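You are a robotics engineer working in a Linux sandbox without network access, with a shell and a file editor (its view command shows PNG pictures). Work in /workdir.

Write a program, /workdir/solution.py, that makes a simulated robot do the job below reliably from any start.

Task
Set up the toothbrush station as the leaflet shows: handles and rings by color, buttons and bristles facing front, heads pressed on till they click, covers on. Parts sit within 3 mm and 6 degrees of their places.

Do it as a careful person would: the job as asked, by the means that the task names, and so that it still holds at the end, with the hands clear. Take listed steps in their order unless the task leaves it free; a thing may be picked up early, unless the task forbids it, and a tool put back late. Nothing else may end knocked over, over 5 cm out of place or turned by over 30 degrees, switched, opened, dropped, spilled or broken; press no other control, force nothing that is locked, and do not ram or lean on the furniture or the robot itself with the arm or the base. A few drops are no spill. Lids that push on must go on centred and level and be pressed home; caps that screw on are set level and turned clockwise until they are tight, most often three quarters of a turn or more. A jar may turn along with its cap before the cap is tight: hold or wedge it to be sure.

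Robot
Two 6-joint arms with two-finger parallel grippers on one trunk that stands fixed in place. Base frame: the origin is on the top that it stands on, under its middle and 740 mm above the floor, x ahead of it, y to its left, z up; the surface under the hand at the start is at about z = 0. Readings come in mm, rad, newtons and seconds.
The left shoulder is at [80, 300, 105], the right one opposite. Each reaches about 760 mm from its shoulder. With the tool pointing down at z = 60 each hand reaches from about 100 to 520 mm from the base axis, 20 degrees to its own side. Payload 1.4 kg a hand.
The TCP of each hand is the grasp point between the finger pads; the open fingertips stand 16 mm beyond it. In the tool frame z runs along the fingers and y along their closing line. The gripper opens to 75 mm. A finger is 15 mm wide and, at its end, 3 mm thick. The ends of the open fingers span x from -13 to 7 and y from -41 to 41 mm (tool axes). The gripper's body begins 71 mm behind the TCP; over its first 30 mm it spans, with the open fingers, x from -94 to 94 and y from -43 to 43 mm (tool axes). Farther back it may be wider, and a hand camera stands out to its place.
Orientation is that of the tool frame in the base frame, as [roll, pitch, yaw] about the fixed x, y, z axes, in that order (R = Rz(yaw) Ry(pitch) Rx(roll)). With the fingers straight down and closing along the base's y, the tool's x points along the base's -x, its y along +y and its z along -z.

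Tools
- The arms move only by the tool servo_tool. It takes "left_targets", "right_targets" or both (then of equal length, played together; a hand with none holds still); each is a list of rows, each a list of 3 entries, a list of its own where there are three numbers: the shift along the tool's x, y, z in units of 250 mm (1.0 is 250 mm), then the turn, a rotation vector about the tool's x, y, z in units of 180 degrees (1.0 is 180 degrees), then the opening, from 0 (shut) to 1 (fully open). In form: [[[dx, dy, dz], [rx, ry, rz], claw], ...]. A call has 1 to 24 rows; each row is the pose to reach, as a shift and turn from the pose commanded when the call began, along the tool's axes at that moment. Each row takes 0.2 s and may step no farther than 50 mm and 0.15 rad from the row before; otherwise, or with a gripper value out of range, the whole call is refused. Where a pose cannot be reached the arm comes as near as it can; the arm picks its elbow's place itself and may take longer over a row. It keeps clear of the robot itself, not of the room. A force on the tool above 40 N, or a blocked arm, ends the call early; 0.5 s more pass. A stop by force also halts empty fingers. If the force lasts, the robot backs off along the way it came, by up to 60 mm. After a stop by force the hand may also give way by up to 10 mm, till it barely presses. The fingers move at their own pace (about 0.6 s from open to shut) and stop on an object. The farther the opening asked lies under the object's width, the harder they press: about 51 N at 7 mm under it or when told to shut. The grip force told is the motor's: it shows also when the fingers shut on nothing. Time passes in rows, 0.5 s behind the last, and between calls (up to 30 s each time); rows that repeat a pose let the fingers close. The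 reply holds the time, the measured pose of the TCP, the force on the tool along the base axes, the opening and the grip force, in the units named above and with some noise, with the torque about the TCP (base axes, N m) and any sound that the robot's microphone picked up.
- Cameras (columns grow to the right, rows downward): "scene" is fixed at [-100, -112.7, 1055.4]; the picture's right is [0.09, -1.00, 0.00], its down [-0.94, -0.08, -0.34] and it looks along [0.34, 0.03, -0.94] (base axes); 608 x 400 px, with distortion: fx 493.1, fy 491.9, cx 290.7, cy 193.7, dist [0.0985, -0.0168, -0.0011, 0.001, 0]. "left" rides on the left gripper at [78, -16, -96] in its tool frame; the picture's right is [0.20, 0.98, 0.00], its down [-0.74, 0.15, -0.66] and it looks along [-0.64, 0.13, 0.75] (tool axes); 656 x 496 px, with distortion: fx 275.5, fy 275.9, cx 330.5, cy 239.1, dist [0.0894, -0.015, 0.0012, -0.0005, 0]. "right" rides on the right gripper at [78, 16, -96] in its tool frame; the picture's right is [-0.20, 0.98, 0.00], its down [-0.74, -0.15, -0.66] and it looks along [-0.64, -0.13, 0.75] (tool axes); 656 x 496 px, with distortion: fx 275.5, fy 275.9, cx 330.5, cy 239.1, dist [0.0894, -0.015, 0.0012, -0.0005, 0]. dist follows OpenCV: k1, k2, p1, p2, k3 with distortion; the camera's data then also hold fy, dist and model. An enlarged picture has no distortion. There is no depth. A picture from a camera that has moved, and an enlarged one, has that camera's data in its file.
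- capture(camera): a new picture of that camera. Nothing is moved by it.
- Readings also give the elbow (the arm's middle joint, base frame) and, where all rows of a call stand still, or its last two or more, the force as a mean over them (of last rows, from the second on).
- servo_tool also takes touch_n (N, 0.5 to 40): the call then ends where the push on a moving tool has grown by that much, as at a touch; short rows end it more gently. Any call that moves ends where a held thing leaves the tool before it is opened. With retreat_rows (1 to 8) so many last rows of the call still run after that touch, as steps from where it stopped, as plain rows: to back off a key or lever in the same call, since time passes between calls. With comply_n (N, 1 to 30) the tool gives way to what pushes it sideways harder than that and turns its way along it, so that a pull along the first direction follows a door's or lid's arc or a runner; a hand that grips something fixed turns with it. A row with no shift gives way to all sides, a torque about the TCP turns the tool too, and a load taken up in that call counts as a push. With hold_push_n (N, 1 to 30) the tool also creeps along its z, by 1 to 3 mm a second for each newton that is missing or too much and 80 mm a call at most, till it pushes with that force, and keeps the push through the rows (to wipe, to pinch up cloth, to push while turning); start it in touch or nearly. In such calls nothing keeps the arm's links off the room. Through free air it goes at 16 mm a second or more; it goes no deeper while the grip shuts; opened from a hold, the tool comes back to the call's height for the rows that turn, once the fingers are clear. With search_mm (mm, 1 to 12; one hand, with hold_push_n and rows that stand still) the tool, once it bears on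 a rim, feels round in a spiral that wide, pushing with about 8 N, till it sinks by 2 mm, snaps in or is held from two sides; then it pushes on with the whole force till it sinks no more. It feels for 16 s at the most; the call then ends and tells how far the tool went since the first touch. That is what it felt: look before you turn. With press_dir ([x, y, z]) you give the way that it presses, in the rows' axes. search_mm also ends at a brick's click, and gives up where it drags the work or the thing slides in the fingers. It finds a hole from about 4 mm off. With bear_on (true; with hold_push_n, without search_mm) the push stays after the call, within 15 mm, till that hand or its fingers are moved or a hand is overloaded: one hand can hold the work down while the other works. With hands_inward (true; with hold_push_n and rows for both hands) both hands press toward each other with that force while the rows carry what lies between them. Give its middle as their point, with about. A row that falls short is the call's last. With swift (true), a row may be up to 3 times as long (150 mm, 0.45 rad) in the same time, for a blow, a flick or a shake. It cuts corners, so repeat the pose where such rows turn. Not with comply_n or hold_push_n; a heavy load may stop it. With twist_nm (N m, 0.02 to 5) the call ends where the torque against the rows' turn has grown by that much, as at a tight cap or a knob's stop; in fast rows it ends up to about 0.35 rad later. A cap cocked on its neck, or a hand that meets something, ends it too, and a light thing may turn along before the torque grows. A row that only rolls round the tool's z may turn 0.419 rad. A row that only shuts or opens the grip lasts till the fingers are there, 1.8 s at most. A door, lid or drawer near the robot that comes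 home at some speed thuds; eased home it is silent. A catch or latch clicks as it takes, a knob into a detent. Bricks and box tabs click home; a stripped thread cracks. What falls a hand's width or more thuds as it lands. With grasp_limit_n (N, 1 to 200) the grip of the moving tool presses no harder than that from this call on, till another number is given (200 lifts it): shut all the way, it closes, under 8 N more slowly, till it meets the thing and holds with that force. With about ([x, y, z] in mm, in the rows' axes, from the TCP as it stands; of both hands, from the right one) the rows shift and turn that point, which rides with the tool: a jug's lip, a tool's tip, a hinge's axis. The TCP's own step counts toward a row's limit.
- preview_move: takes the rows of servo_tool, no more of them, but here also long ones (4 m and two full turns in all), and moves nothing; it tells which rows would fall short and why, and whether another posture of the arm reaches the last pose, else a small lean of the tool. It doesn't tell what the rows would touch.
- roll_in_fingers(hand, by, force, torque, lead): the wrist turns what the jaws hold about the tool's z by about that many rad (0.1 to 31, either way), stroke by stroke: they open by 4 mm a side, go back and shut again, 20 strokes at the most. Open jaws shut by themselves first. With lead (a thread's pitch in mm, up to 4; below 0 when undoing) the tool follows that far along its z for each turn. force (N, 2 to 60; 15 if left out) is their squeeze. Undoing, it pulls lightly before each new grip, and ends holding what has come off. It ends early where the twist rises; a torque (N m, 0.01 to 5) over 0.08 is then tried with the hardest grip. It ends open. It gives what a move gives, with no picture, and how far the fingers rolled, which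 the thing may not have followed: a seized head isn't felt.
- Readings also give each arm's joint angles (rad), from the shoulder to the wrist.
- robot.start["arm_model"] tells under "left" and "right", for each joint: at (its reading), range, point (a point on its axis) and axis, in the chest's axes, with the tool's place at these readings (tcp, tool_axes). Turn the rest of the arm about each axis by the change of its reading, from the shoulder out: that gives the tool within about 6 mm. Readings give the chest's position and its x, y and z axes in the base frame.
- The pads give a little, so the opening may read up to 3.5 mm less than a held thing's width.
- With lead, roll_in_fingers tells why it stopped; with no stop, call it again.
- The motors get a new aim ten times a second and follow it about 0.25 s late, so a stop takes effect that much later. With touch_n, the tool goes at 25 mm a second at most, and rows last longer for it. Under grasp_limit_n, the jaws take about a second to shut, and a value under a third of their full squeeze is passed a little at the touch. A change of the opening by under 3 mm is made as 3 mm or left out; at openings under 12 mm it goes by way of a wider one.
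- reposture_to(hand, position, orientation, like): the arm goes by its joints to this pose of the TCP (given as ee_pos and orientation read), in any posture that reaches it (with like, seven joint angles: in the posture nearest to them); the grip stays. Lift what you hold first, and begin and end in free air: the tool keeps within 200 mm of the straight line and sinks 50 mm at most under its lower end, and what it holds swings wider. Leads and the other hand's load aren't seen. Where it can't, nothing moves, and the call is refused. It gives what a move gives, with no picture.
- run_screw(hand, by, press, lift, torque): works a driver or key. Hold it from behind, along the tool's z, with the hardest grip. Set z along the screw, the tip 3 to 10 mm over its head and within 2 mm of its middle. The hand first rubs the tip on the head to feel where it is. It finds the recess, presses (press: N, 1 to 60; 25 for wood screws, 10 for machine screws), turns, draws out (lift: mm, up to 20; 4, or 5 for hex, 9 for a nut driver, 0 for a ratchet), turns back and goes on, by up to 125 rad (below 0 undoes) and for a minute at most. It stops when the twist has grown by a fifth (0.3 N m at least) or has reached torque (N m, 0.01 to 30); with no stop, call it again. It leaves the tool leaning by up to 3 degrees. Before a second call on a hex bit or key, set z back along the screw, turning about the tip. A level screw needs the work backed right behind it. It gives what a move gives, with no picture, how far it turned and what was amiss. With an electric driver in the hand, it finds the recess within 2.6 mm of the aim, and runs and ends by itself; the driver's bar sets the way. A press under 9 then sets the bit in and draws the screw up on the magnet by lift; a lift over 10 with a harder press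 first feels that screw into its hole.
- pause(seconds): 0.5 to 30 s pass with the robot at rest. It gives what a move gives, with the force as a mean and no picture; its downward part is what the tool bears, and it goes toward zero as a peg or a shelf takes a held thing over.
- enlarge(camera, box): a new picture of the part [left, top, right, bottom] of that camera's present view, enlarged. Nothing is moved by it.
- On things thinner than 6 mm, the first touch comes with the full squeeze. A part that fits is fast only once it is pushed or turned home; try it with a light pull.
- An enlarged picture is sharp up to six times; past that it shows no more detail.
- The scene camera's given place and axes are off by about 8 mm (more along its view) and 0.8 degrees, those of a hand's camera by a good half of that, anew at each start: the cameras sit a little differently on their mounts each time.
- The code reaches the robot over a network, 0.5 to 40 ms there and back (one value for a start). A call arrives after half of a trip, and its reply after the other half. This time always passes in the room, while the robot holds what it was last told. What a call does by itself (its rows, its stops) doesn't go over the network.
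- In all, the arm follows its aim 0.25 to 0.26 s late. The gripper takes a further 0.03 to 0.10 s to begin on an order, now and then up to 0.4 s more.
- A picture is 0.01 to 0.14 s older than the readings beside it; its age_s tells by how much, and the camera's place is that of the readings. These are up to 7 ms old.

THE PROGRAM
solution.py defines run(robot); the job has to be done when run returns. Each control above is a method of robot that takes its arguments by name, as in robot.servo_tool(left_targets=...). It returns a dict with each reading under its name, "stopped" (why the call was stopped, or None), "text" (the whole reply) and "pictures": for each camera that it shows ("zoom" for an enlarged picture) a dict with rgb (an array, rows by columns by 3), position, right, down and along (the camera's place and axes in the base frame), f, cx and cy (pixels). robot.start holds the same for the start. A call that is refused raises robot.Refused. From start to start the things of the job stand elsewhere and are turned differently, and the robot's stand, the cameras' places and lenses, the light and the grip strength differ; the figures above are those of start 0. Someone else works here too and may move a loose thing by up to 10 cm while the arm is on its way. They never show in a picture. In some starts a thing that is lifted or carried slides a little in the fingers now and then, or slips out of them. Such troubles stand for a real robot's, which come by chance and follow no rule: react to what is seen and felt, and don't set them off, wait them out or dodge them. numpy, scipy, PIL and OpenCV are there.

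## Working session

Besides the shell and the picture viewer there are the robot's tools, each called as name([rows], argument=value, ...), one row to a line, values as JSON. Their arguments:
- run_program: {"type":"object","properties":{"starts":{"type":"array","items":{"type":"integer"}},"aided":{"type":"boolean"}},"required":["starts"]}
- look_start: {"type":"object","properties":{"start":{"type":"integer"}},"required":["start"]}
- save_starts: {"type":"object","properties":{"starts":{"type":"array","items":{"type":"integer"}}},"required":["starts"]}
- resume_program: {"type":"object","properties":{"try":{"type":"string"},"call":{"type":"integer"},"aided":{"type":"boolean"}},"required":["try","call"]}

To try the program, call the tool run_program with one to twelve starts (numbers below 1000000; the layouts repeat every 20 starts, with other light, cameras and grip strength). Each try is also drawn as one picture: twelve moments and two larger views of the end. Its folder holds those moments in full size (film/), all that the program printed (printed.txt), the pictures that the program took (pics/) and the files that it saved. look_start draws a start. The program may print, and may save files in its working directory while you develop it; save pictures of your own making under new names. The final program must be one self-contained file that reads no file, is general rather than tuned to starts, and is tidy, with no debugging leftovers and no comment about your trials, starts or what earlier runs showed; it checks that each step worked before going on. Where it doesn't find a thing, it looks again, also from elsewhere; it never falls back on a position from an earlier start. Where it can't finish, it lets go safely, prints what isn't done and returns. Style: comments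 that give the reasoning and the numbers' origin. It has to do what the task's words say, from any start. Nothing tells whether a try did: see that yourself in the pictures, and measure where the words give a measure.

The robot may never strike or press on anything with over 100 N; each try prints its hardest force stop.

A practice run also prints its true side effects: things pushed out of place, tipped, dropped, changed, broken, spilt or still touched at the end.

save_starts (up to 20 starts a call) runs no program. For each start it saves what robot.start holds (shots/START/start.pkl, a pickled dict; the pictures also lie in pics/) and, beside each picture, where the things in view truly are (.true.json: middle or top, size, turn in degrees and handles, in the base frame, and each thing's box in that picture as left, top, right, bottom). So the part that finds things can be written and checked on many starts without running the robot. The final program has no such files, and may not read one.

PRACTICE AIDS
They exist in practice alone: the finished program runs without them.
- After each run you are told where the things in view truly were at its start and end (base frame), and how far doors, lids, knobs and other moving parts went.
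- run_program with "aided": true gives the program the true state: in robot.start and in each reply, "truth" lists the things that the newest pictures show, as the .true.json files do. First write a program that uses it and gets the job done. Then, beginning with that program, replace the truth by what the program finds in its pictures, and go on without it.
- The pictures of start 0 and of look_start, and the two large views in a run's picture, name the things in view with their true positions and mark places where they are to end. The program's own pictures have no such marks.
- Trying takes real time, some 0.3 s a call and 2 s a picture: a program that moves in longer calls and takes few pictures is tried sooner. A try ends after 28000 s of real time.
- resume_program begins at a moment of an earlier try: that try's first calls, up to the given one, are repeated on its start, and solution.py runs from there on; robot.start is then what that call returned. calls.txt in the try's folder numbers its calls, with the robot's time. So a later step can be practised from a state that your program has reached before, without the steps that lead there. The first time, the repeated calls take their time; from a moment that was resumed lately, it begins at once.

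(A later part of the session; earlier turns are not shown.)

View /workdir/v/scenes0.png

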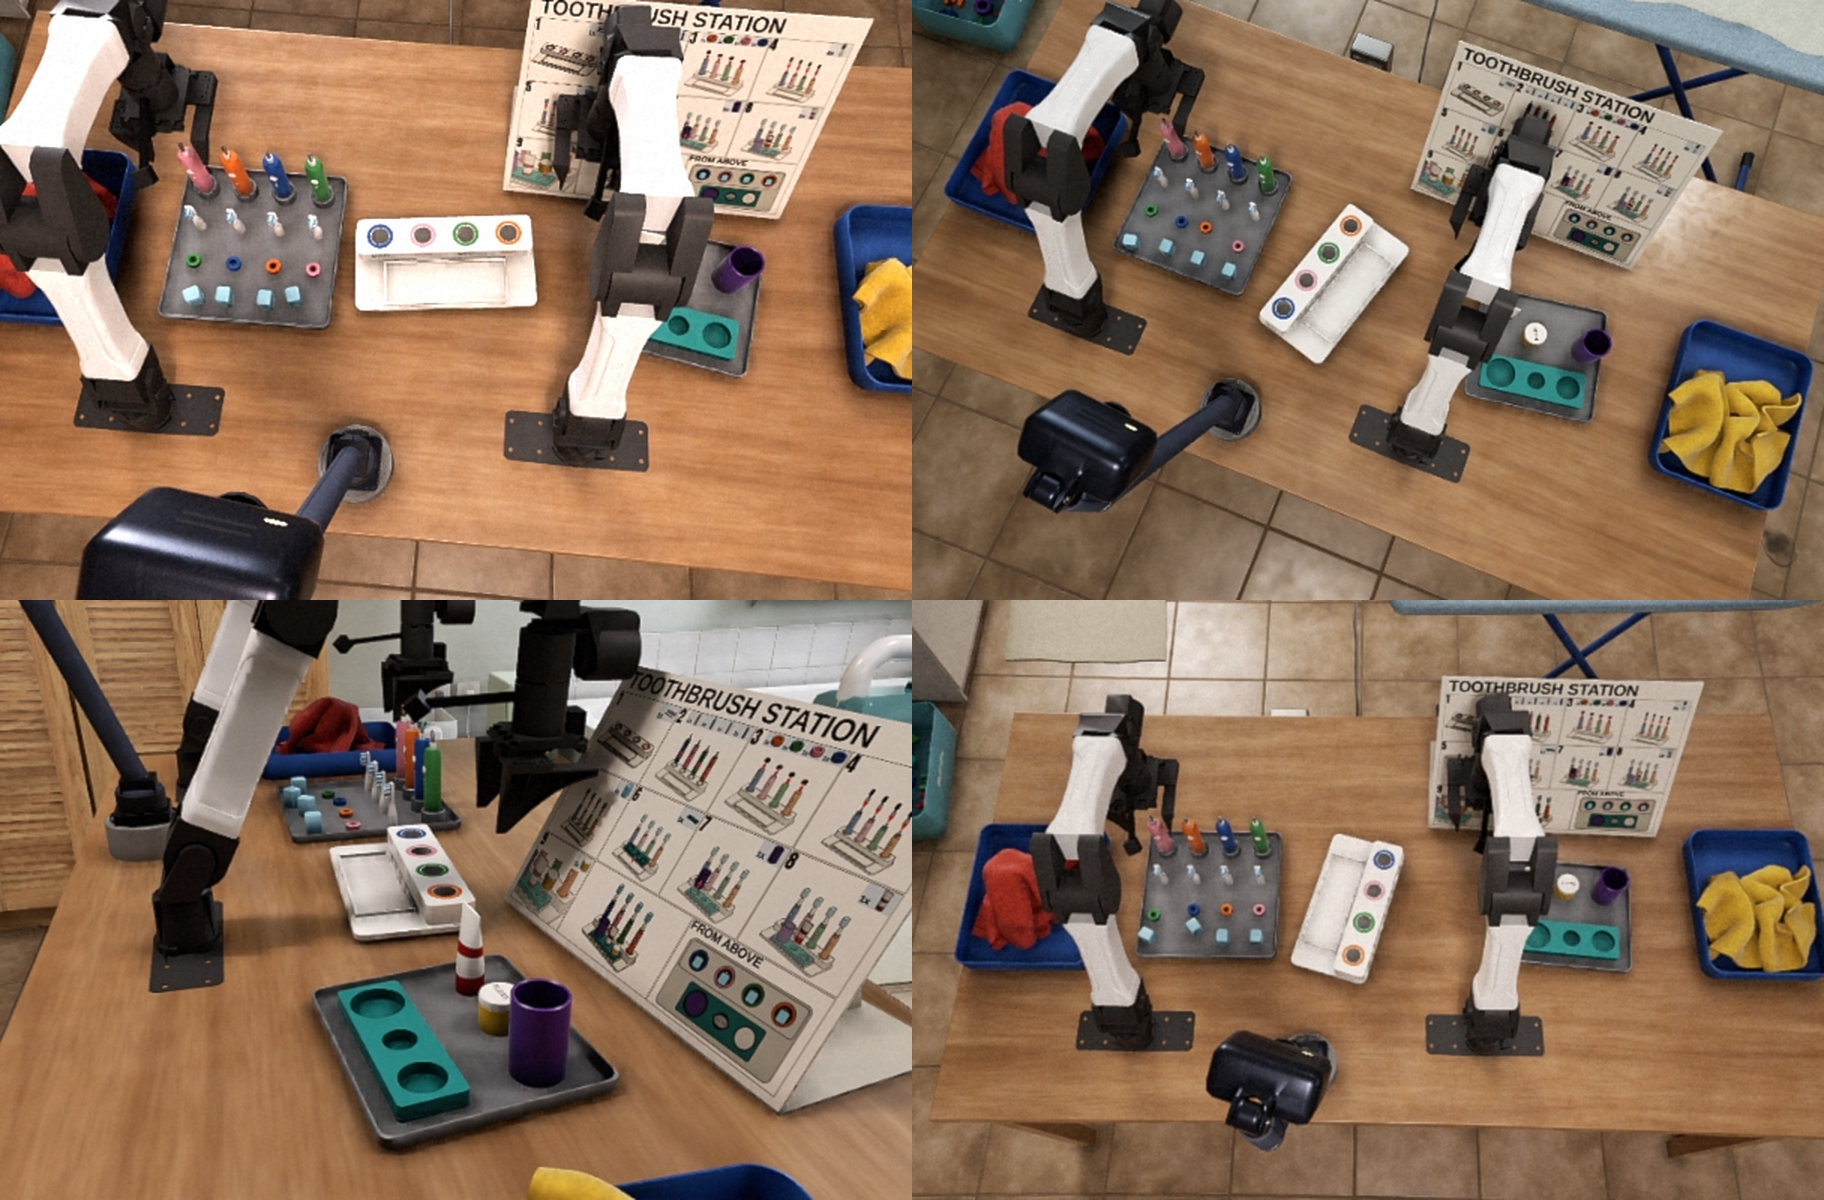

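View /workdir/v/scenes4.png

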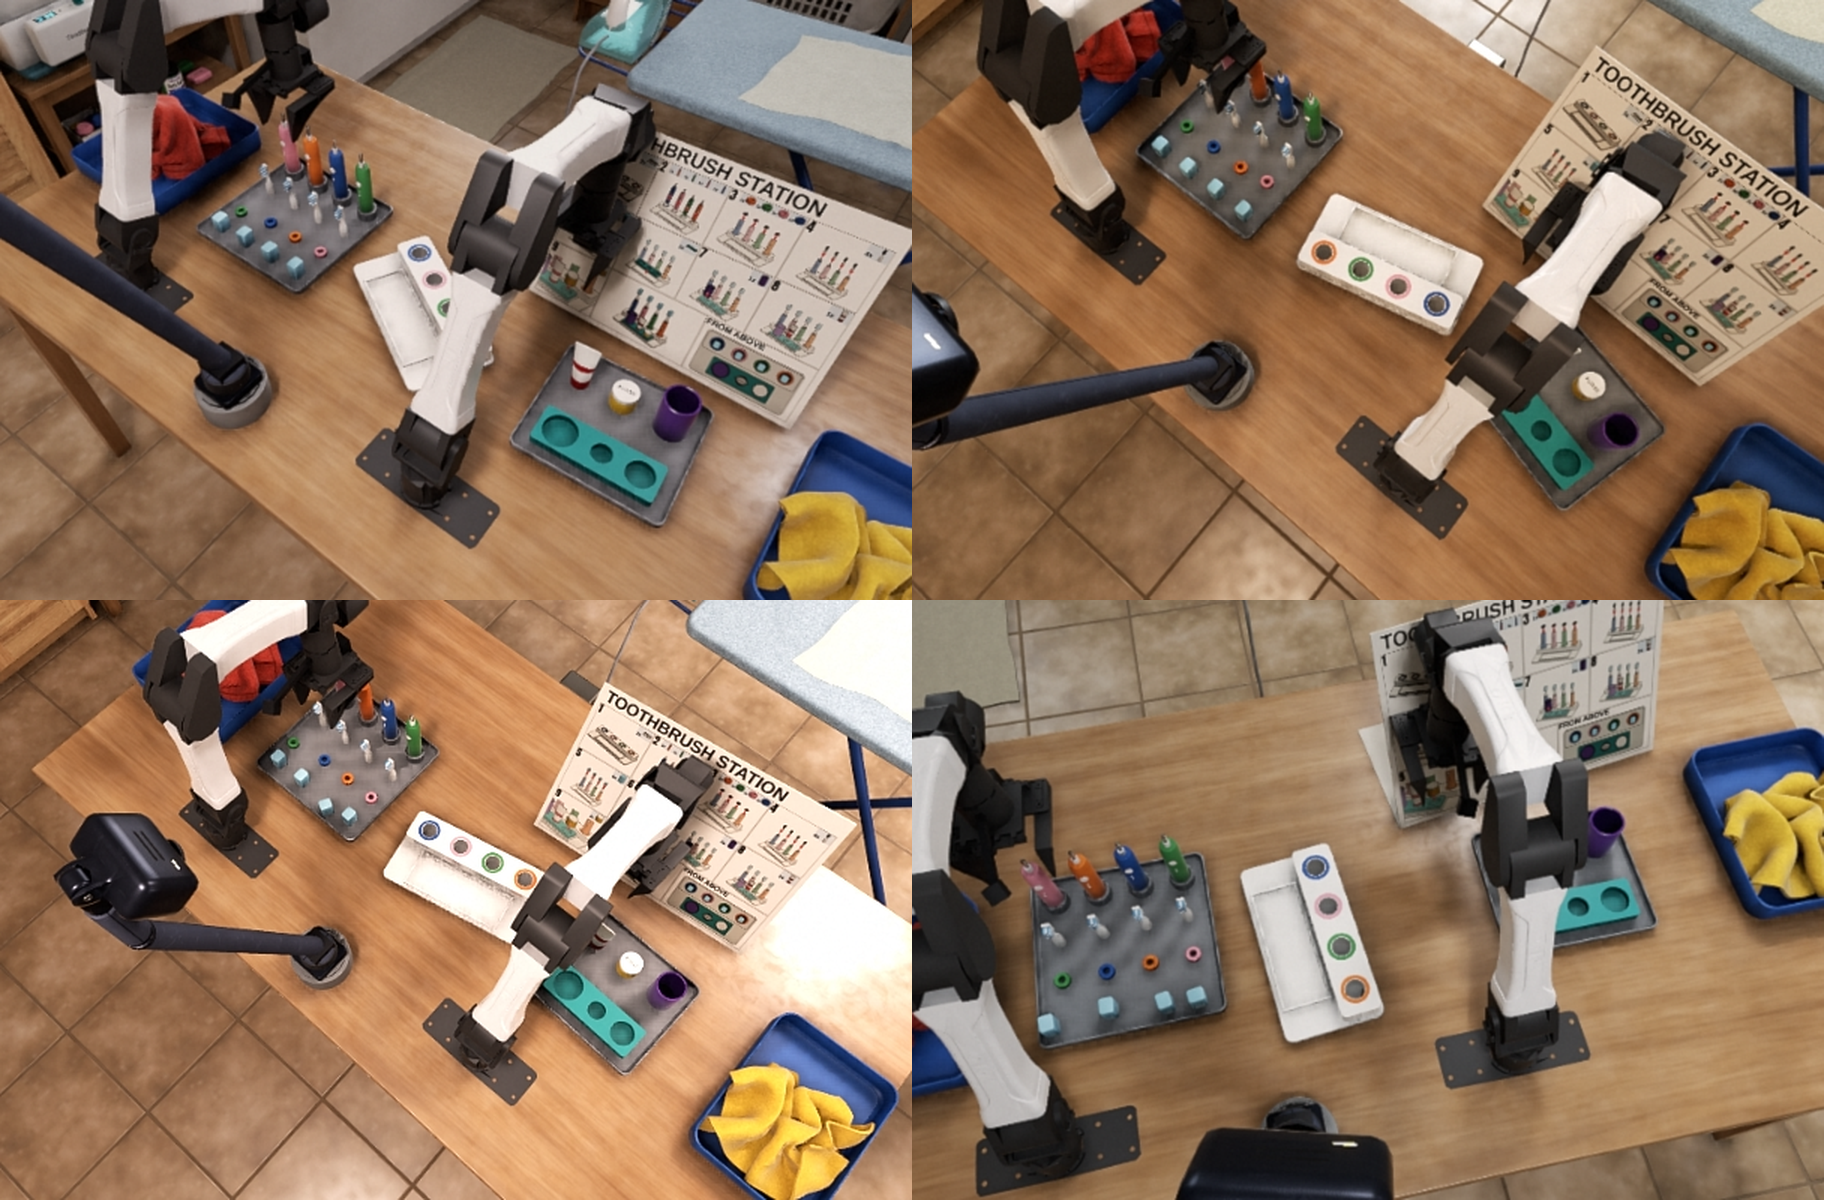

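View /workdir/v/scenes8.png

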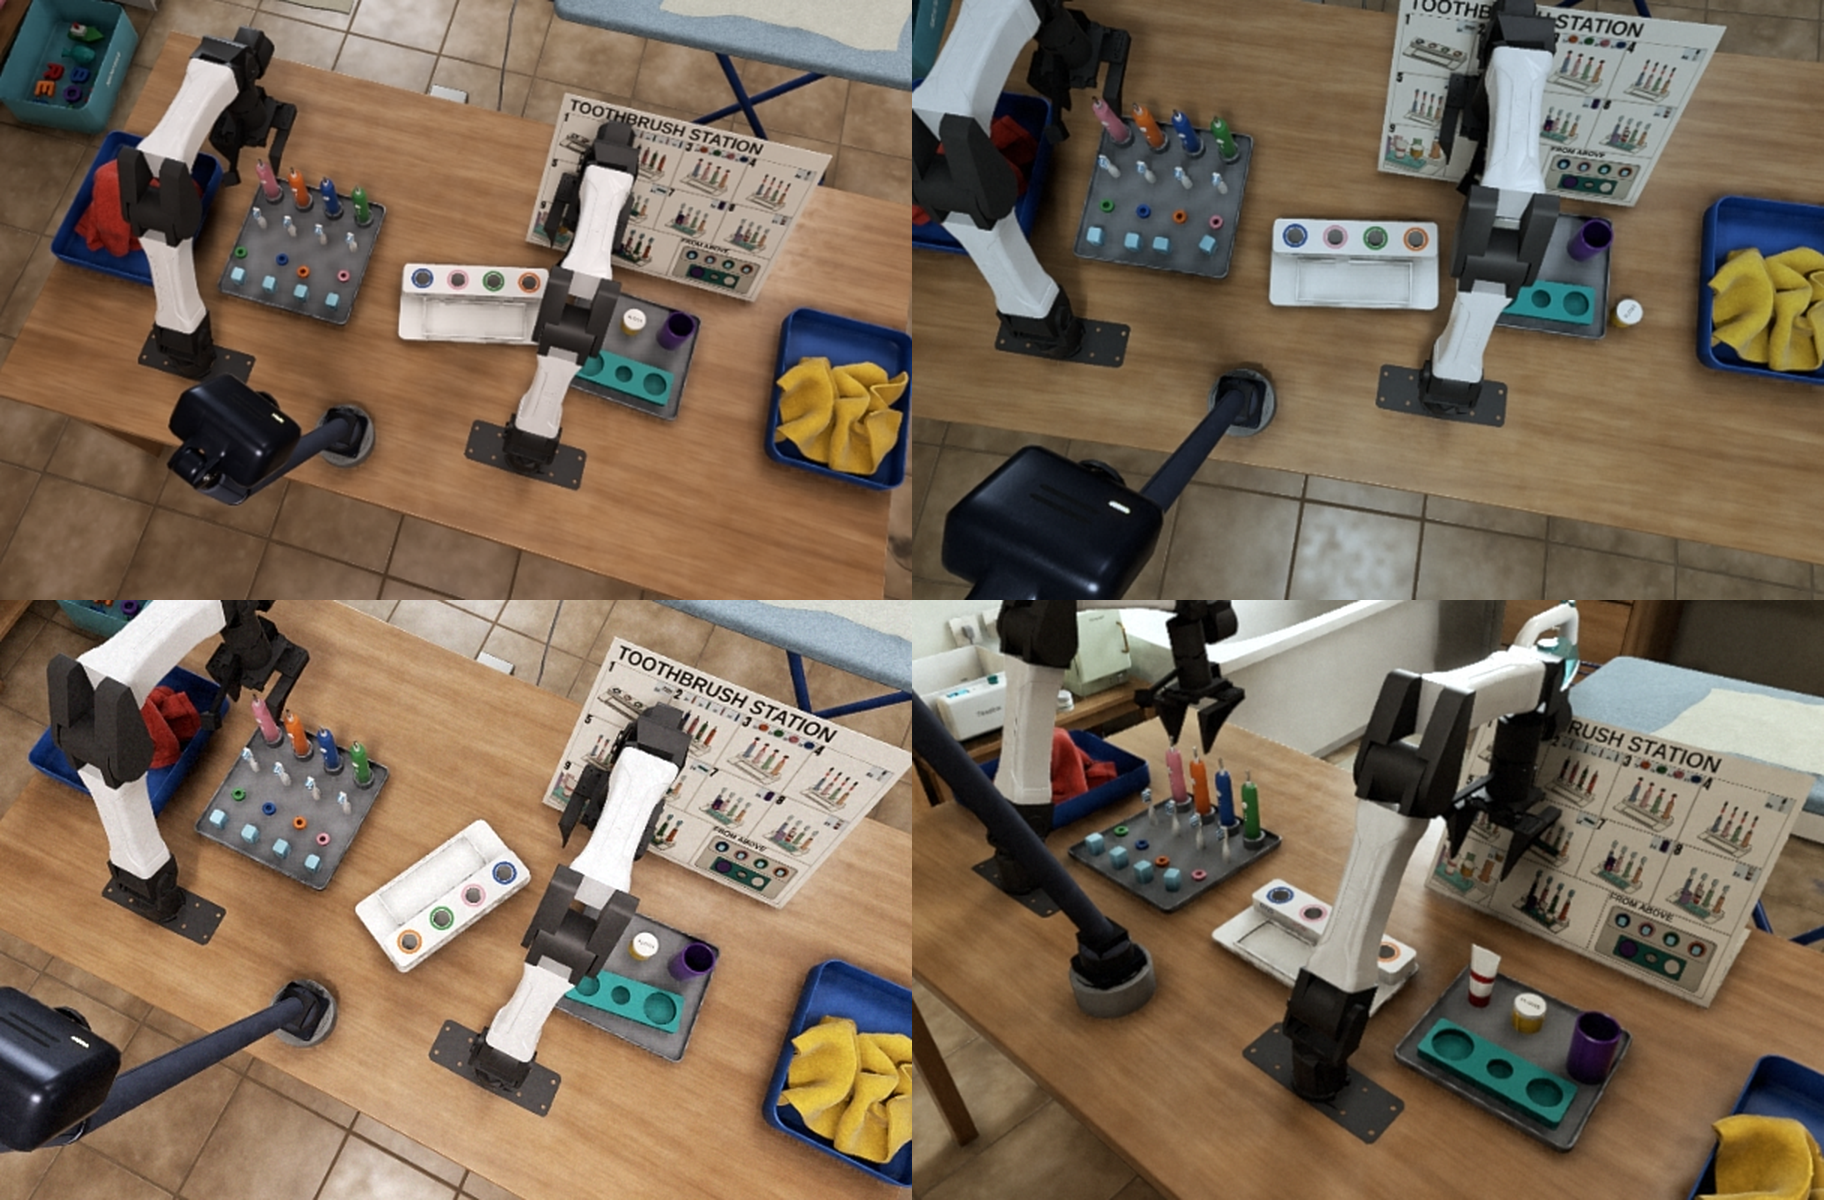

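```bash
cd /workdir; python3 -c "
import json,pickle
for s in range(20):
    d=json.load(open(f'shots/{s}/pics/000_scene.true.json'))
    c=json.load(open(f'shots/{s}/pics/000_scene.json'))
    st=pickle.load(open(f'shots/{s}/start.pkl','rb'))
    print('==',s,c['position'],c['f'],st['pictures']['scene']['rgb'].shape, st['pictures']['left']['rgb'].shape, st['pictures']['left']['f'],st['pictures']['right']['f'],st['left_ee_pos'],st['right_ee_pos'],st['chest position'], st['arm_model']['left']['point'][0])
    print('  '+'; '.join(f\"{t['name'].replace('brush handle','H').replace('name ring','R').replace('bristle cover','C').replace('toothbrush ','')} {int(t['centre'][0])},{int(t['centre'][1])},{int(t['centre'][2])} {int(t['yaw'])}\" for t in d['things']))
"
```

```text
== 0 [-100.0, -112.7, 1055.4] 493.1 (400, 608, 3) (496, 656, 3) 275.5 275.5 [398.4, 292.7, 115.9] [398.2, -293.1, 122.9] [-0.0, 0.0, 105.0] [60.0, 300.0, -40.9]
  station 306,-97,18 -84; drip insert 236,-435,12 -101; rinsing tumbler 318,-518,40 -101; travel toothpaste 345,-385,47 -101; floss pot 332,-450,21 -101; blue H 403,160,74 -90; blue R 282,220,9 -90; C 222,265,19 28; pink H 403,280,74 -90; pink R 282,100,9 -90; C 225,220,19 -90; green H 403,100,74 -90; green R 282,280,9 -90; C 225,160,19 -90; orange H 403,220,74 -90; orange R 282,160,9 -90
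== 1 [-93.0, -234.7, 1399.8] 540.9 (400, 608, 3) (496, 656, 3) 275.5 275.5 [397.9, 292.1, 116.0] [398.8, -292.3, 122.7] [0.0, -0.1, 104.9] [60.0, 300.0, -40.9]
  station 275,-80,18 -16; drip insert 235,-459,12 -82; rinsing tumbler 320,-529,40 113; travel toothpaste 320,-376,47 -82; floss pot 309,-437,21 26; blue H 403,160,74 -90; blue R 282,220,9 -90; C 212,283,19 11; pink H 403,280,74 -90; pink R 276,107,9 -73; C 225,220,19 -90; green H 403,100,74 -90; green R 282,280,9 -90; C 225,160,19 -90; orange H 403,220,74 -90; orange R 288,175,9 151
== 2 [126.9, -1124.6, 427.2] 540.9 (400, 608, 3) (496, 656, 3) 275.5 275.5 [398.8, 293.1, 116.3] [399.8, -292.0, 123.0] [0.0, -0.1, 104.9] [60.0, 300.0, -40.9]
  station 303,-217,18 -91; drip insert 236,-555,12 -82; rinsing tumbler 341,-608,40 -82; travel toothpaste 323,-473,47 -82; floss pot 332,-538,21 -82; blue H 401,65,74 -88; blue R 279,122,9 -88; C 220,180,19 -88; pink H 398,185,74 -88; pink R 282,2,9 -88; C 206,128,19 37; green H 403,5,74 -88; green R 266,164,9 104; C 223,80,19 -124; orange H 400,125,74 -88; orange R 280,62,9 -88
== 3 [-242.3, -107.8, 1409.3] 540.9 (400, 608, 3) (496, 656, 3) 275.5 275.5 [399.7, 292.6, 115.5] [400.3, -293.1, 122.7] [-0.1, -0.1, 105.1] [60.0, 300.0, -40.9]
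  station 292,-64,18 164; drip insert 232,-452,12 -95; rinsing tumbler 323,-526,40 -95; travel toothpaste 335,-391,47 -95; floss pot 329,-457,21 -95; blue H 403,160,74 -90; blue R 282,220,9 -90; C 227,295,19 -26; pink H 403,280,74 -90; pink R 282,100,9 -90; C 244,213,19 129; green H 403,100,74 -90; green R 270,291,9 34; C 225,160,19 -90; orange H 403,220,74 -90; orange R 282,160,9 -90
== 4 [-265.6, -575.4, 898.8] 478.8 (400, 608, 3) (496, 656, 3) 275.5 275.5 [398.9, 292.2, 115.6] [399.9, -291.5, 122.8] [-0.0, -0.1, 105.0] [60.0, 300.0, -40.9]
  station 282,-116,18 -120; drip insert 231,-459,12 -86; rinsing tumbler 332,-518,40 -86; travel toothpaste 322,-382,47 -86; floss pot 327,-448,21 -86; blue H 403,160,74 -90; blue R 282,220,9 -90; C 225,280,19 -90; pink H 403,280,74 -90; pink R 282,100,9 -90; C 225,220,19 -90; green H 403,100,74 -90; green R 270,282,9 138; C 225,160,19 -90; orange H 403,220,74 -90; orange R 282,160,9 -90
== 5 [-0.9, -274.2, 1067.3] 464.3 (400, 608, 3) (496, 656, 3) 275.5 275.5 [309.0, 293.1, 116.0] [400.0, -292.7, 122.1] [-0.0, -0.2, 104.7] [60.0, 300.0, -40.9]
  station 306,-85,18 103; drip insert 239,-412,12 -105; rinsing tumbler 294,-491,40 62; travel toothpaste 351,-370,47 -105; floss pot 334,-434,21 -105; blue H 403,210,74 -90; blue R 282,270,9 -90; C 225,330,19 -90; pink H 403,330,74 -90; pink R 290,159,9 -128; C 225,270,19 -90; green H 403,150,74 -90; green R 282,330,9 -90; C 225,210,19 -90; orange H 403,270,74 -90; orange R 282,210,9 -90
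== 6 [-137.2, -407.4, 1365.2] 540.9 (400, 608, 3) (496, 656, 3) 275.5 275.5 [308.8, 292.9, 125.7] [398.7, -292.6, 121.9] [0.1, -0.0, 105.0] [60.0, 300.0, -40.9]
  station 277,-86,18 -78; drip insert 236,-399,12 -93; rinsing tumbler 330,-469,40 -93; travel toothpaste 336,-333,47 -93; floss pot 333,-399,21 -93; blue H 403,210,74 -90; blue R 282,270,9 -90; C 225,330,19 -90; pink H 403,330,74 -90; pink R 282,150,9 -90; C 225,270,19 -90; green H 403,150,74 -90; green R 270,340,9 147; C 211,195,19 -116; orange H 403,270,74 -90; orange R 282,210,9 -90
== 7 [-145.8, -32.5, 1084.2] 540.9 (400, 608, 3) (496, 656, 3) 275.5 275.5 [399.3, 292.5, 115.1] [399.6, -293.4, 121.9] [0.1, 0.1, 105.0] [60.0, 300.0, -40.9]
  station 267,-64,18 -175; drip insert 233,-441,12 -90; rinsing tumbler 330,-507,40 -90; travel toothpaste 331,-371,47 -90; floss pot 330,-437,21 -90; blue H 403,160,74 -90; blue R 282,220,9 -90; C 218,298,19 98; pink H 403,280,74 -90; pink R 282,100,9 -90; C 225,220,19 -90; green H 403,100,74 -90; green R 282,280,9 -90; C 216,145,19 100; orange H 403,220,74 -90; orange R 282,160,9 -90
== 8 [-220.9, -234.3, 1412.3] 540.9 (400, 608, 3) (496, 656, 3) 275.5 275.5 [398.6, 291.3, 128.1] [399.0, -294.2, 125.1] [-0.2, 0.2, 105.1] [60.0, 300.0, -40.9]
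  station 293,-147,18 -76; drip insert 239,-423,12 -94; rinsing tumbler 332,-495,40 -94; travel toothpaste 340,-359,47 -94; floss pot 336,-425,21 -94; blue H 403,160,74 -90; blue R 282,220,9 -90; C 225,280,19 -90; pink H 403,280,74 -90; pink R 282,100,9 -90; C 225,220,19 -90; green H 403,100,74 -90; green R 274,298,9 -157; C 225,160,19 -90; orange H 403,220,74 -90; orange R 269,174,9 -172
== 9 [-36.9, -170.6, 1089.8] 464.1 (400, 608, 3) (496, 656, 3) 275.5 275.5 [398.6, 292.3, 117.9] [398.9, -292.3, 125.5] [-0.0, 0.0, 105.0] [60.0, 300.0, -40.9]
  station 246,-135,18 -83; drip insert 232,-427,12 -89; rinsing tumbler 330,-492,40 -89; travel toothpaste 329,-356,47 -89; floss pot 230,-563,17 -31; blue H 403,160,74 -90; blue R 282,220,9 -90; C 225,280,19 -90; pink H 403,280,74 -90; pink R 282,100,9 -90; C 225,220,19 -90; green H 403,100,74 -90; green R 282,280,9 -90; C 227,174,19 0; orange H 403,220,74 -90; orange R 282,160,9 -90
== 10 [-27.8, -248.0, 1096.1] 462.4 (400, 608, 3) (496, 656, 3) 275.5 275.5 [397.0, 292.1, 116.6] [400.6, -292.6, 122.7] [-0.1, 0.0, 105.0] [60.0, 300.0, -40.9]
  station 275,-107,18 153; drip insert 245,-436,12 97; rinsing tumbler 334,-502,40 -89; travel toothpaste 331,-366,47 -89; floss pot 332,-432,21 -89; blue H 401,169,74 -90; blue R 280,228,9 -90; C 223,288,19 -90; pink H 401,289,74 -90; pink R 271,118,9 -81; C 223,228,19 -90; green H 401,109,74 -90; green R 280,288,9 -90; C 223,168,19 -90; orange H 401,229,74 -90; orange R 280,168,9 -90
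== 11 [-358.7, -681.3, 718.6] 502.3 (400, 608, 3) (496, 656, 3) 275.5 275.5 [398.7, 292.1, 114.6] [400.4, -292.5, 122.7] [0.0, 0.0, 105.1] [60.0, 300.0, -40.9]
  station 213,-154,18 -90; drip insert 189,-454,12 -87; rinsing tumbler 265,-531,40 21; travel toothpaste 281,-378,47 -87; floss pot 285,-444,21 -87; blue H 353,160,74 -90; blue R 231,236,9 -3; C 175,280,19 -90; pink H 353,280,74 -90; pink R 232,100,9 -90; C 175,220,19 -90; green H 353,100,74 -90; green R 234,294,9 -134; C 175,160,19 -90; orange H 353,220,74 -90; orange R 220,172,9 105
== 12 [-264.5, -124.2, 1379.6] 540.9 (400, 608, 3) (496, 656, 3) 275.5 275.5 [399.0, 291.9, 116.2] [399.0, -293.3, 122.5] [0.0, -0.0, 105.0] [60.0, 300.0, -40.9]
  station 274,-131,18 -101; drip insert 240,-430,12 -90; rinsing tumbler 337,-496,40 -90; travel toothpaste 337,-360,47 -90; floss pot 335,-565,17 -56; blue H 403,160,74 -90; blue R 282,220,9 -90; C 225,280,19 -90; pink H 403,280,74 -90; pink R 282,100,9 -90; C 225,220,19 -90; green H 403,100,74 -90; green R 282,280,9 -90; C 225,160,19 -90; orange H 403,220,74 -90; orange R 282,160,9 -90
== 13 [-2.7, -362.9, 1069.1] 427.2 (400, 608, 3) (496, 656, 3) 275.5 275.5 [399.8, 293.7, 119.6] [399.3, -293.1, 127.2] [-0.0, -0.1, 104.8] [60.0, 300.0, -40.9]
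  station 198,-27,18 -76; drip insert 183,-363,12 -83; rinsing tumbler 287,-417,40 -83; floss pot 278,-347,21 -83; blue H 353,260,74 -90; blue R 232,320,9 -90; C 175,380,19 -90; pink H 353,380,74 -90; pink R 232,200,9 -90; C 175,320,19 -90; green H 353,200,74 -90; green R 223,371,9 -138; C 175,260,19 -90; orange H 353,320,74 -90; orange R 232,260,9 -90; C 175,200,19 -90
== 14 [-248.0, -549.3, 911.7] 470.2 (400, 608, 3) (496, 656, 3) 275.5 275.5 [398.8, 291.7, 108.6] [399.1, -293.6, 121.8] [0.1, 0.1, 104.8] [60.0, 300.0, -40.9]
  station 312,-68,18 9; drip insert 239,-430,12 -89; rinsing tumbler 337,-494,40 -89; travel toothpaste 334,-358,47 -89; floss pot 336,-424,21 -89; blue H 403,160,74 -90; blue R 282,220,9 -90; C 225,280,19 -90; pink H 403,280,74 -90; pink R 282,100,9 -90; C 225,220,19 -90; green H 403,100,74 -90; green R 282,280,9 -90; C 225,160,19 -90; orange H 403,220,74 -90; orange R 270,180,9 -62
== 15 [-147.0, -51.2, 1071.5] 540.9 (400, 608, 3) (496, 656, 3) 275.5 275.5 [398.6, 292.0, 114.7] [400.3, -292.2, 121.9] [-0.0, -0.1, 104.9] [60.0, 300.0, -40.9]
  station 259,-123,18 -71; drip insert 235,-485,12 -72; rinsing tumbler 334,-517,40 25; travel toothpaste 306,-388,47 -72; floss pot 326,-450,21 -72; blue H 403,160,74 -90; blue R 282,220,9 -90; C 221,260,19 -1; pink H 403,280,74 -90; pink R 282,100,9 -90; C 225,220,19 -90; green H 403,100,74 -90; green R 282,280,9 -90; C 234,165,19 44; orange H 403,220,74 -90; orange R 282,160,9 -90
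== 16 [-4.5, -371.9, 1049.2] 454.9 (400, 608, 3) (496, 656, 3) 275.5 275.5 [399.7, 292.2, 115.6] [400.6, -293.5, 122.6] [-0.1, -0.0, 105.0] [60.0, 300.0, -40.9]
  station 284,-131,18 -104; drip insert 240,-430,12 -90; rinsing tumbler 337,-496,40 -90; travel toothpaste 337,-360,47 -90; floss pot 337,-426,21 -90; blue H 403,160,74 -90; blue R 282,220,9 -90; C 225,280,19 -90; pink H 403,280,74 -90; pink R 282,100,9 -90; C 225,220,19 -90; green H 403,100,74 -90; green R 269,260,9 145; C 225,160,19 -90; orange H 403,220,74 -90; orange R 277,142,9 -99
== 17 [-144.8, -765.7, 844.1] 430.2 (400, 608, 3) (496, 656, 3) 275.5 275.5 [399.4, 293.4, 119.1] [399.1, -292.2, 126.1] [0.0, 0.0, 104.9] [60.0, 300.0, -40.9]
  station 247,-115,18 -83; drip insert 190,-430,12 -90; rinsing tumbler 234,-569,36 62; travel toothpaste 287,-360,47 -90; floss pot 287,-426,21 -90; blue H 353,160,74 -90; blue R 232,220,9 -90; C 191,261,19 84; pink H 353,280,74 -90; pink R 232,100,9 -90; C 175,220,19 -90; green H 353,100,74 -90; green R 232,280,9 -90; C 175,160,19 -90; orange H 353,220,74 -90; orange R 232,160,9 -90
== 18 [-81.6, -295.9, 1043.6] 467.5 (400, 608, 3) (496, 656, 3) 275.5 275.5 [399.4, 291.5, 116.1] [399.6, -292.2, 122.5] [0.1, -0.1, 104.9] [60.0, 300.0, -40.9]
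  station 307,-129,18 -107; drip insert 233,-434,12 -93; rinsing tumbler 327,-505,40 -93; travel toothpaste 334,-369,47 -93; floss pot 330,-435,21 -93; blue H 403,169,74 -90; blue R 282,229,9 -90; C 225,289,19 -90; pink H 403,289,74 -90; pink R 282,109,9 -90; C 225,229,19 -90; green H 403,109,74 -90; green R 282,289,9 -90; C 225,169,19 -90; orange H 403,229,74 -90; orange R 271,167,9 174
== 19 [19.5, -247.6, 1077.4] 467.0 (400, 608, 3) (496, 656, 3) 275.5 275.5 [398.9, 292.3, 115.0] [400.4, -292.4, 122.3] [0.0, -0.0, 105.0] [60.0, 300.0, -40.9]
  station 276,-127,18 -69; drip insert 233,-433,12 -82; rinsing tumbler 338,-485,40 -82; travel toothpaste 320,-350,47 -82; floss pot 329,-416,21 -82; blue H 403,160,74 -90; blue R 282,220,9 -90; C 225,280,19 -90; pink H 403,280,74 -90; pink R 282,100,9 -90; C 236,230,19 -1; green H 403,100,74 -90; green R 282,280,9 -90; C 220,146,19 139; orange H 403,220,74 -90; orange R 263,143,9 -34
```

look_start(start=2)

```text
clock: 0.0
left_ee_pos: [398.8, 293.1, 116.3]
left_orientation: [-3.126, -0.002, -3.136]
left_wrist_force: [0.2, 0.6, -0.5]
left_moment: [0.0, -0.06, 0.01]
left_opening: 75.0
left_gripper_force: 0.0
left_joint angles: [0.01, 0.435, 0.0, 1.328, 1.381, 1.555, 0.016]
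left_elbow: [191.1, 299.2, 343.8]
right_ee_pos: [399.8, -292.0, 123.0]
right_orientation: [3.121, -0.005, 3.135]
right_wrist_force: [0.1, -0.7, -0.2]
right_moment: [-0.01, -0.01, 0.01]
right_opening: 75.0
right_gripper_force: 0.1
right_joint angles: [0.01, 0.445, 0.0, 1.288, 1.414, 1.55, 0.017]
right_elbow: [194.0, -297.9, 343.2]
chest position: [0.0, -0.1, 104.9]
chest axes: [[1.0, 0.0, 0.0], [0.0, 1.0, 0.0], [0.0, 0.0, 1.0]]
pictures: runs/002_start2/pics/000_scene.png, runs/002_start2/pics/000_right.png, runs/002_start2/pics/000_left.png
```

View /workdir/runs/002_start2/pics/000_scene.png

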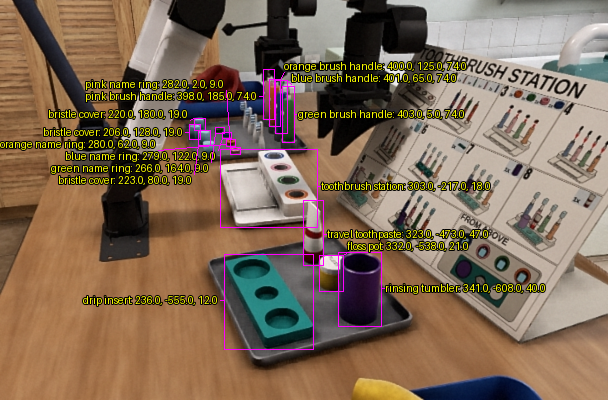

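```bash
cd /workdir; cat > solution.py <<'EOF'
import numpy as np, json, pickle, os, sys
from scipy.spatial.transform import Rotation as Rot
def run(robot):
    print(os.getcwd(), sys.version, os.listdir('.'))
    print([a for a in dir(robot) if not a.startswith('_')])
    s=robot.start
    print(s.keys())
    if 'truth' in s: print(s['truth'])
    rows=[[[0.04*(i+1)*0.5,0,-0.04*(i+1)],[0,0,0],1.0] for i in range(5)]
    r=robot.servo_tool(right_targets=rows,left_targets=rows)
    print(r['text']); print(r.keys(), r['pictures'].keys())
    for box in ([380,30,608,180],[380,150,608,300],[320,120,470,220],[480,200,608,330],[430,220,560,330],[310,150,400,210], [380,170,480,240],[460,170,560,240],[360,230,460,300]):
        r=robot.enlarge(camera='scene',box=box)
        print(r['text']); print({k:(v if k!='rgb' else v.shape) for k,v in r['pictures']['zoom'].items()})
    r=robot.capture(camera='right')
    print(r['text'], r.keys())
EOF
```

```text
(no output)
```

run_program(starts=[2], aided=true)

```text
start 2: the program ran to its end; ended at 2 s after 11 calls; force stops 0; side effects: none; picture: runs/003_start2/film.png
truly, at the start (base frame, mm): toothbrush station middle [303.0, -217.0, 18.0], turned -91.0 degrees; drip insert middle [236.0, -555.0, 12.0], turned -82.0 degrees; rinsing tumbler middle [341.0, -608.0, 40.0], turned -82.0 degrees; travel toothpaste middle [323.0, -473.0, 47.0], turned -82.0 degrees; floss pot middle [332.0, -538.0, 21.0], turned -82.0 degrees; blue brush handle middle [401.0, 65.0, 74.0], turned -88.0 degrees; blue name ring middle [279.0, 122.0, 9.0], turned -88.0 degrees; bristle cover middle [220.0, 180.0, 19.0], turned -88.0 degrees; pink brush handle middle [398.0, 185.0, 74.0], turned -88.0 degrees; pink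 name ring middle [282.0, 2.0, 9.0], turned -88.0 degrees; bristle cover middle [206.0, 128.0, 19.0], turned 37.0 degrees; green brush handle middle [403.0, 5.0, 74.0], turned -88.0 degrees; green name ring middle [266.0, 164.0, 9.0], turned 104.0 degrees; bristle cover middle [223.0, 80.0, 19.0], turned -124.0 degrees; orange brush handle middle [400.0, 125.0, 74.0], turned -88.0 degrees; orange name ring middle [280.0, 62.0, 9.0], turned -88.0 degrees
truly, at the end (base frame, mm): toothbrush station middle [303.0, -217.0, 18.0], turned -91.0 degrees; drip insert middle [236.0, -555.0, 12.0], turned -82.0 degrees; rinsing tumbler middle [341.0, -608.0, 40.0], turned -82.0 degrees; travel toothpaste middle [323.0, -473.0, 47.0], turned -82.0 degrees; floss pot middle [332.0, -538.0, 21.0], turned -82.0 degrees; blue brush handle middle [401.0, 65.0, 74.0], turned -88.0 degrees; blue name ring middle [279.0, 122.0, 9.0], turned -88.0 degrees; bristle cover middle [220.0, 180.0, 19.0], turned -88.0 degrees; pink brush handle middle [398.0, 185.0, 74.0], turned -88.0 degrees; pink name ring middle [282.0, 2.0, 9.0], turned -88.0 degrees; bristle cover middle [206.0, 128.0, 19.0], turned 37.0 degrees; green brush handle middle [403.0, 5.0, 74.0], turned -88.0 degrees; green name ring middle [266.0, 164.0, 9.0], turned 104.0 degrees; bristle cover middle [223.0, 80.0, 19.0], turned -124.0 degrees; orange brush handle middle [400.0, 125.0, 74.0], turned -88.0 degrees; orange name ring middle [280.0, 62.0, 9.0], turned -88.0 degrees
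 cx and cy of its own
{'position': array([  126.9, -1124.6,   427.2]), 'right': array([ 0.9728, -0.2317,  0.    ]), 'down': array([-0.0935, -0.3926, -0.915 ]), 'along': array([ 0.212 ,  0.8901, -0.4035]), 'f': 1435.5, 'cx': -221.9, 'cy': 115.6, 'age_s': 0.023, 'rgb': (397, 608, 3)}
3.97 times; it has an f, cx and cy of its own
{'position': array([  126.9, -1124.6,   427.2]), 'right': array([ 0.9728, -0.2317,  0.    ]), 'down': array([-0.0935, -0.3926, -0.915 ]), 'along': array([ 0.212 ,  0.8901, -0.4035]), 'f': 2146.7, 'cx': -105.9, 'cy': 292.1, 'age_s': 0.053, 'rgb': (397, 608, 3)}
3.10 times; it has an f, cx and cy of its own
{'position': array([  126.9, -1124.6,   427.2]), 'right': array([ 0.9728, -0.2317,  0.    ]), 'down': array([-0.0935, -0.3926, -0.915 ]), 'along': array([ 0.212 ,  0.8901, -0.4035]), 'f': 1675.0, 'cx': -363.6, 'cy': -19.5, 'age_s': 0.026, 'rgb': (397, 608, 3)}
3.64 times; it has an f, cx and cy of its own
{'position': array([  126.9, -1124.6,   427.2]), 'right': array([ 0.9728, -0.2317,  0.    ]), 'down': array([-0.0935, -0.3926, -0.915 ]), 'along': array([ 0.212 ,  0.8901, -0.4035]), 'f': 1966.5, 'cx': -424.3, 'cy': -94.3, 'age_s': 0.023, 'rgb': (397, 608, 3)}
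6.60 times; it has an f, cx and cy of its own
{'position': array([  126.9, -1124.6,   427.2]), 'right': array([ 0.9728, -0.2317,  0.    ]), 'down': array([-0.0935, -0.3926, -0.915 ]), 'along': array([ 0.212 ,  0.8901, -0.4035]), 'f': 3571.0, 'cx': -118.8, 'cy': 288.8, 'age_s': 0.029, 'rgb': (397, 608, 3)}
5.67 times; it has an f, cx and cy of its own
{'position': array([  126.9, -1124.6,   427.2]), 'right': array([ 0.9728, -0.2317,  0.    ]), 'down': array([-0.0935, -0.3926, -0.915 ]), 'along': array([ 0.212 ,  0.8901, -0.4035]), 'f': 3069.3, 'cx': -479.1, 'cy': 134.4, 'age_s': 0.036, 'rgb': (397, 608, 3)}
5.71 times; it has an f, cx and cy of its own
{'position': array([  126.9, -1124.6,   427.2]), 'right': array([ 0.9728, -0.2317,  0.    ]), 'down': array([-0.0935, -0.3926, -0.915 ]), 'along': array([ 0.212 ,  0.8901, -0.4035]), 'f': 3091.2, 'cx': -926.3, 'cy': 133.9, 'age_s': 0.052, 'rgb': (397, 608, 3)}
5.67 times; it has an f, cx and cy of its own
{'position': array([  126.9, -1124.6,   427.2]), 'right': array([ 0.9728, -0.2317,  0.    ]), 'down': array([-0.0935, -0.3926, -0.915 ]), 'along': array([ 0.212 ,  0.8901, -0.4035]), 'f': 3069.3, 'cx': -367.0, 'cy': -204.8, 'age_s': 0.049, 'rgb': (397, 608, 3)}
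taken dict_keys(['stopped', 'text', 'taken', 'truth', 'pictures'])
```

```bash
cd /workdir; ls -R runs/003_start2; cut -c1-600 runs/003_start2/printed.txt | head -50; cat runs/003_start2/calls.txt | cut -c1-200
```

```text
runs/003_start2:
calls.txt
film
film.png
pics
printed.txt
solution.py

runs/003_start2/film:
00_0s.png
01_0s.png
02_0s.png
03_0s.png
04_0s.png
05_0s.png
06_2s.png
07_2s.png
08_2s.png
09_2s.png
10_2s.png
11_2s.png

runs/003_start2/pics:
000_left.json
000_left.png
000_right.json
000_right.png
000_scene.json
000_scene.png
002_zoom.json
002_zoom.png
003_zoom.json
003_zoom.png
004_zoom.json
004_zoom.png
005_zoom.json
005_zoom.png
006_zoom.json
006_zoom.png
007_zoom.json
007_zoom.png
008_zoom.json
008_zoom.png
009_zoom.json
009_zoom.png
010_zoom.json
010_zoom.png
011_right.json
011_right.png
/workdir/runs/003_start2 3.13.15 (main, Aug  5 2026, 12:25:43) [GCC 15.3.0] ['.link', 'solution.py', 'printed.txt', 'pics']
['Refused', 'start']
dict_keys(['stopped', 'text', 'clock', 'left_ee_pos', 'left_orientation', 'left_wrist_force', 'left_moment', 'left_opening', 'left_gripper_force', 'left_joint angles', 'left_elbow', 'right_ee_pos', 'right_orientation', 'right_wrist_force', 'right_moment', 'right_opening', 'right_gripper_force', 'right_joint angles', 'right_elbow', 'chest position', 'chest axes', 'truth', 'pictures', 'arm_model'])
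[{'name': 'toothbrush station', 'centre': [303.0, -217.0, 18.0], 'size': [270.0, 140.0, 36.0], 'yaw': -91.0, 'tilt': 0, 'foot_top_z': [0.0, 36.0]}, {'name': 'drip insert', 'centre': [236.0, -555.0, 12.0], 'size': [175.0, 59.0, 16.0], 'yaw': -82.0, 'tilt': 0, 'foot_top_z': [4.0, 20.0]}, {'name': 'rinsing tumbler', 'centre': [341.0, -608.0, 40.0], 'size': [48.0, 48.0, 72.0], 'yaw': -82.0, 'tilt': 0, 'foot_top_z': [4.0, 76.0]}, {'name': 'travel toothpaste', 'centre': [323.0, -473.0, 47.0], 'size': [39.0, 28.0, 86.0], 'yaw': -82.0, 'tilt': 0, 'foot_top_z': [4.0, 90.0]}, {'name': 'floss pot', 'cent
clock: 1.6
left_ee_pos: [377.7, 293.7, 150.0]
left_orientation: [-3.125, -0.03, -3.135]
left_wrist_force: [-0.6, 0.1, -3.1]
left_moment: [0.0, -0.02, 0.01]
left_opening: 75.0
left_gripper_force: 0.1
left_joint angles: [0.009, 0.387, 0.0, 1.269, 1.517, 1.555, 0.016]
left_elbow: [180.2, 299.0, 350.1]
left hand out of reach, approached as far as the arm can: row 5 (row 5: joint 4 at its end (1 is at the shoulder); short by 4.0 mm and 0.0 rad)
right_ee_pos: [381.5, -291.9, 148.8]
right_orientation: [3.12, -0.026, 3.136]
right_wrist_force: [0.1, -0.6, -2.0]
right_moment: [0.0, -0.07, -0.03]
right_opening: 75.0
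right_gripper_force: 0.3
right_joint angles: [0.012, 0.398, 0.0, 1.255, 1.513, 1.55, 0.017]
right_elbow: [182.0, -298.8, 348.1]
right hand out of reach, approached as far as the arm can: row 5 (row 5: joint 4 at its end (1 is at the shoulder); short by 13.0 mm and 0.0 rad)
left joints allow a turn about the tool's z of: [2.094, -2.094]
right joints allow a turn about the tool's z of: [2.094, -2.094]
chest position: [0.0, -0.1, 104.9]
chest axes: [[1.0, 0.0, 0.0], [0.0, 1.0, 0.0], [0.0, 0.0, 1.0]]
dict_keys(['stopped', 'text', 'clock', 'left_ee_pos', 'left_orientation', 'left_wrist_force', 'left_moment', 'left_opening', 'left_gripper_force', 'left_joint angles', 'left_elbow', 'left hand out of reach, approached as far as the arm can', 'right_ee_pos', 'right_orientation', 'right_wrist_force', 'right_moment', 'right_opening', 'right_gripper_force', 'right_joint angles', 'right_elbow', 'right hand out of reach, approached as far as the arm can', "left joints allow a turn about the tool's z of", "right joints allow a turn about the tool's z of", 'chest position', 'chest axes', 'truth', 'pic
2.66 times; it has an f, cx and cy of its own
{'position': array([  126.9, -1124.6,   427.2]), 'right': array([ 0.9728, -0.2317,  0.    ]), 'down': array([-0.0935, -0.3926, -0.915 ]), 'along': array([ 0.212 ,  0.8901, -0.4035]), 'f': 1441.0, 'cx': -223.2, 'cy': 431.7, 'age_s': 0.05, 'rgb': (397, 608, 3)}
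2.65 times; it has an f, cx and cy of its own
{'position': array([  126.9, -1124.6,   427.2]), 'right': array([ 0.9728, -0.2317,  0.    ]), 'down': array([-0.0935, -0.3926, -0.915 ]), 'along': array([ 0.212 ,  0.8901, -0.4035]), 'f': 1435.5, 'cx': -221.9, 'cy': 115.6, 'age_s': 0.023, 'rgb': (397, 608, 3)}
3.97 times; it has an f, cx and cy of its own
{'position': array([  126.9, -1124.6,   427.2]), 'right': array([ 0.9728, -0.2317,  0.    ]), 'down': array([-0.0935, -0.3926, -0.915 ]), 'along': array([ 0.212 ,  0.8901, -0.4035]), 'f': 2146.7, 'cx': -105.9, 'cy': 292.1, 'age_s': 0.053, 'rgb': (397, 608, 3)}
3.10 times; it has an f, cx and cy of its own
{'position': array([  126.9, -1124.6,   427.2]), 'right': array([ 0.9728, -0.2317,  0.    ]), 'down': array([-0.0935, -0.3926, -0.915 ]), 'along': array([ 0.212 ,  0.8901, -0.4035]), 'f': 1675.0, 'cx': -363.6, 'cy': -19.5, 'age_s': 0.026, 'rgb': (397, 608, 3)}
3.64 times; it has an f, cx and cy of its own
{'position': array([  126.9, -1124.6,   427.2]), 'right': array([ 0.9728, -0.2317,  0.    ]), 'down': array([-0.0935, -0.3926, -0.915 ]), 'along': array([ 0.212 ,  0.8901, -0.4035]), 'f': 1966.5, 'cx': -424.3, 'cy': -94.3, 'age_s': 0.023, 'rgb': (397, 608, 3)}
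6.60 times; it has an f, cx and cy of its own
{'position': array([  126.9, -1124.6,   427.2]), 'right': array([ 0.9728, -0.2317,  0.    ]), 'down': array([-0.0935, -0.3926, -0.915 ]), 'along': array([ 0.212 ,  0.8901, -0.4035]), 'f': 3571.0, 'cx': -118.8, 'cy': 288.8, 'age_s': 0.029, 'rgb': (397, 608, 3)}
5.67 times; it has an f, cx and cy of its own
{'position': array([  126.9, -1124.6,   427.2]), 'right': array([ 0.9728, -0.2317,  0.    ]), 'down': array([-0.0935, -0.3926, -0.915 ]), 'along': array([ 0.212 ,  0.8901, -0.4035]), 'f': 3069.3, 'cx': -479.1, 'cy': 134.4, 'age_s': 0.036, 'rgb': (397, 608, 3)}
5.71 times; it has an f, cx and cy of its own
{'position': array([  126.9, -1124.6,   427.2]), 'right': array([ 0.9728, -0.2317,  0.    ]), 'down': array([-0.0935, -0.3926, -0.915 ]), 'along': array([ 0.212 ,  0.8901, -0.4035]), 'f': 3091.2, 'cx': -926.3, 'cy': 133.9, 'age_s': 0.052, 'rgb': (397, 608, 3)}
5.67 times; it has an f, cx and cy of its own
{'position': array([  126.9, -1124.6,   427.2]), 'right': array([ 0.9728, -0.2317,  0.    ]), 'down': array([-0.0935, -0.3926, -0.915 ]), 'along': array([ 0.212 ,  0.8901, -0.4035]), 'f': 3069.3, 'cx': -367.0, 'cy': -204.8, 'age_s': 0.049, 'rgb': (397, 608, 3)}
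taken dict_keys(['stopped', 'text', 'taken', 'truth', 'pictures'])
1 1.6 s servo_tool
2 1.6 s enlarge
3 1.6 s enlarge
4 1.7 s enlarge
5 1.7 s enlarge
6 1.8 s enlarge
7 1.8 s enlarge
8 1.8 s enlarge
9 1.9 s enlarge
10 1.9 s enlarge
11 1.9 s capture
```

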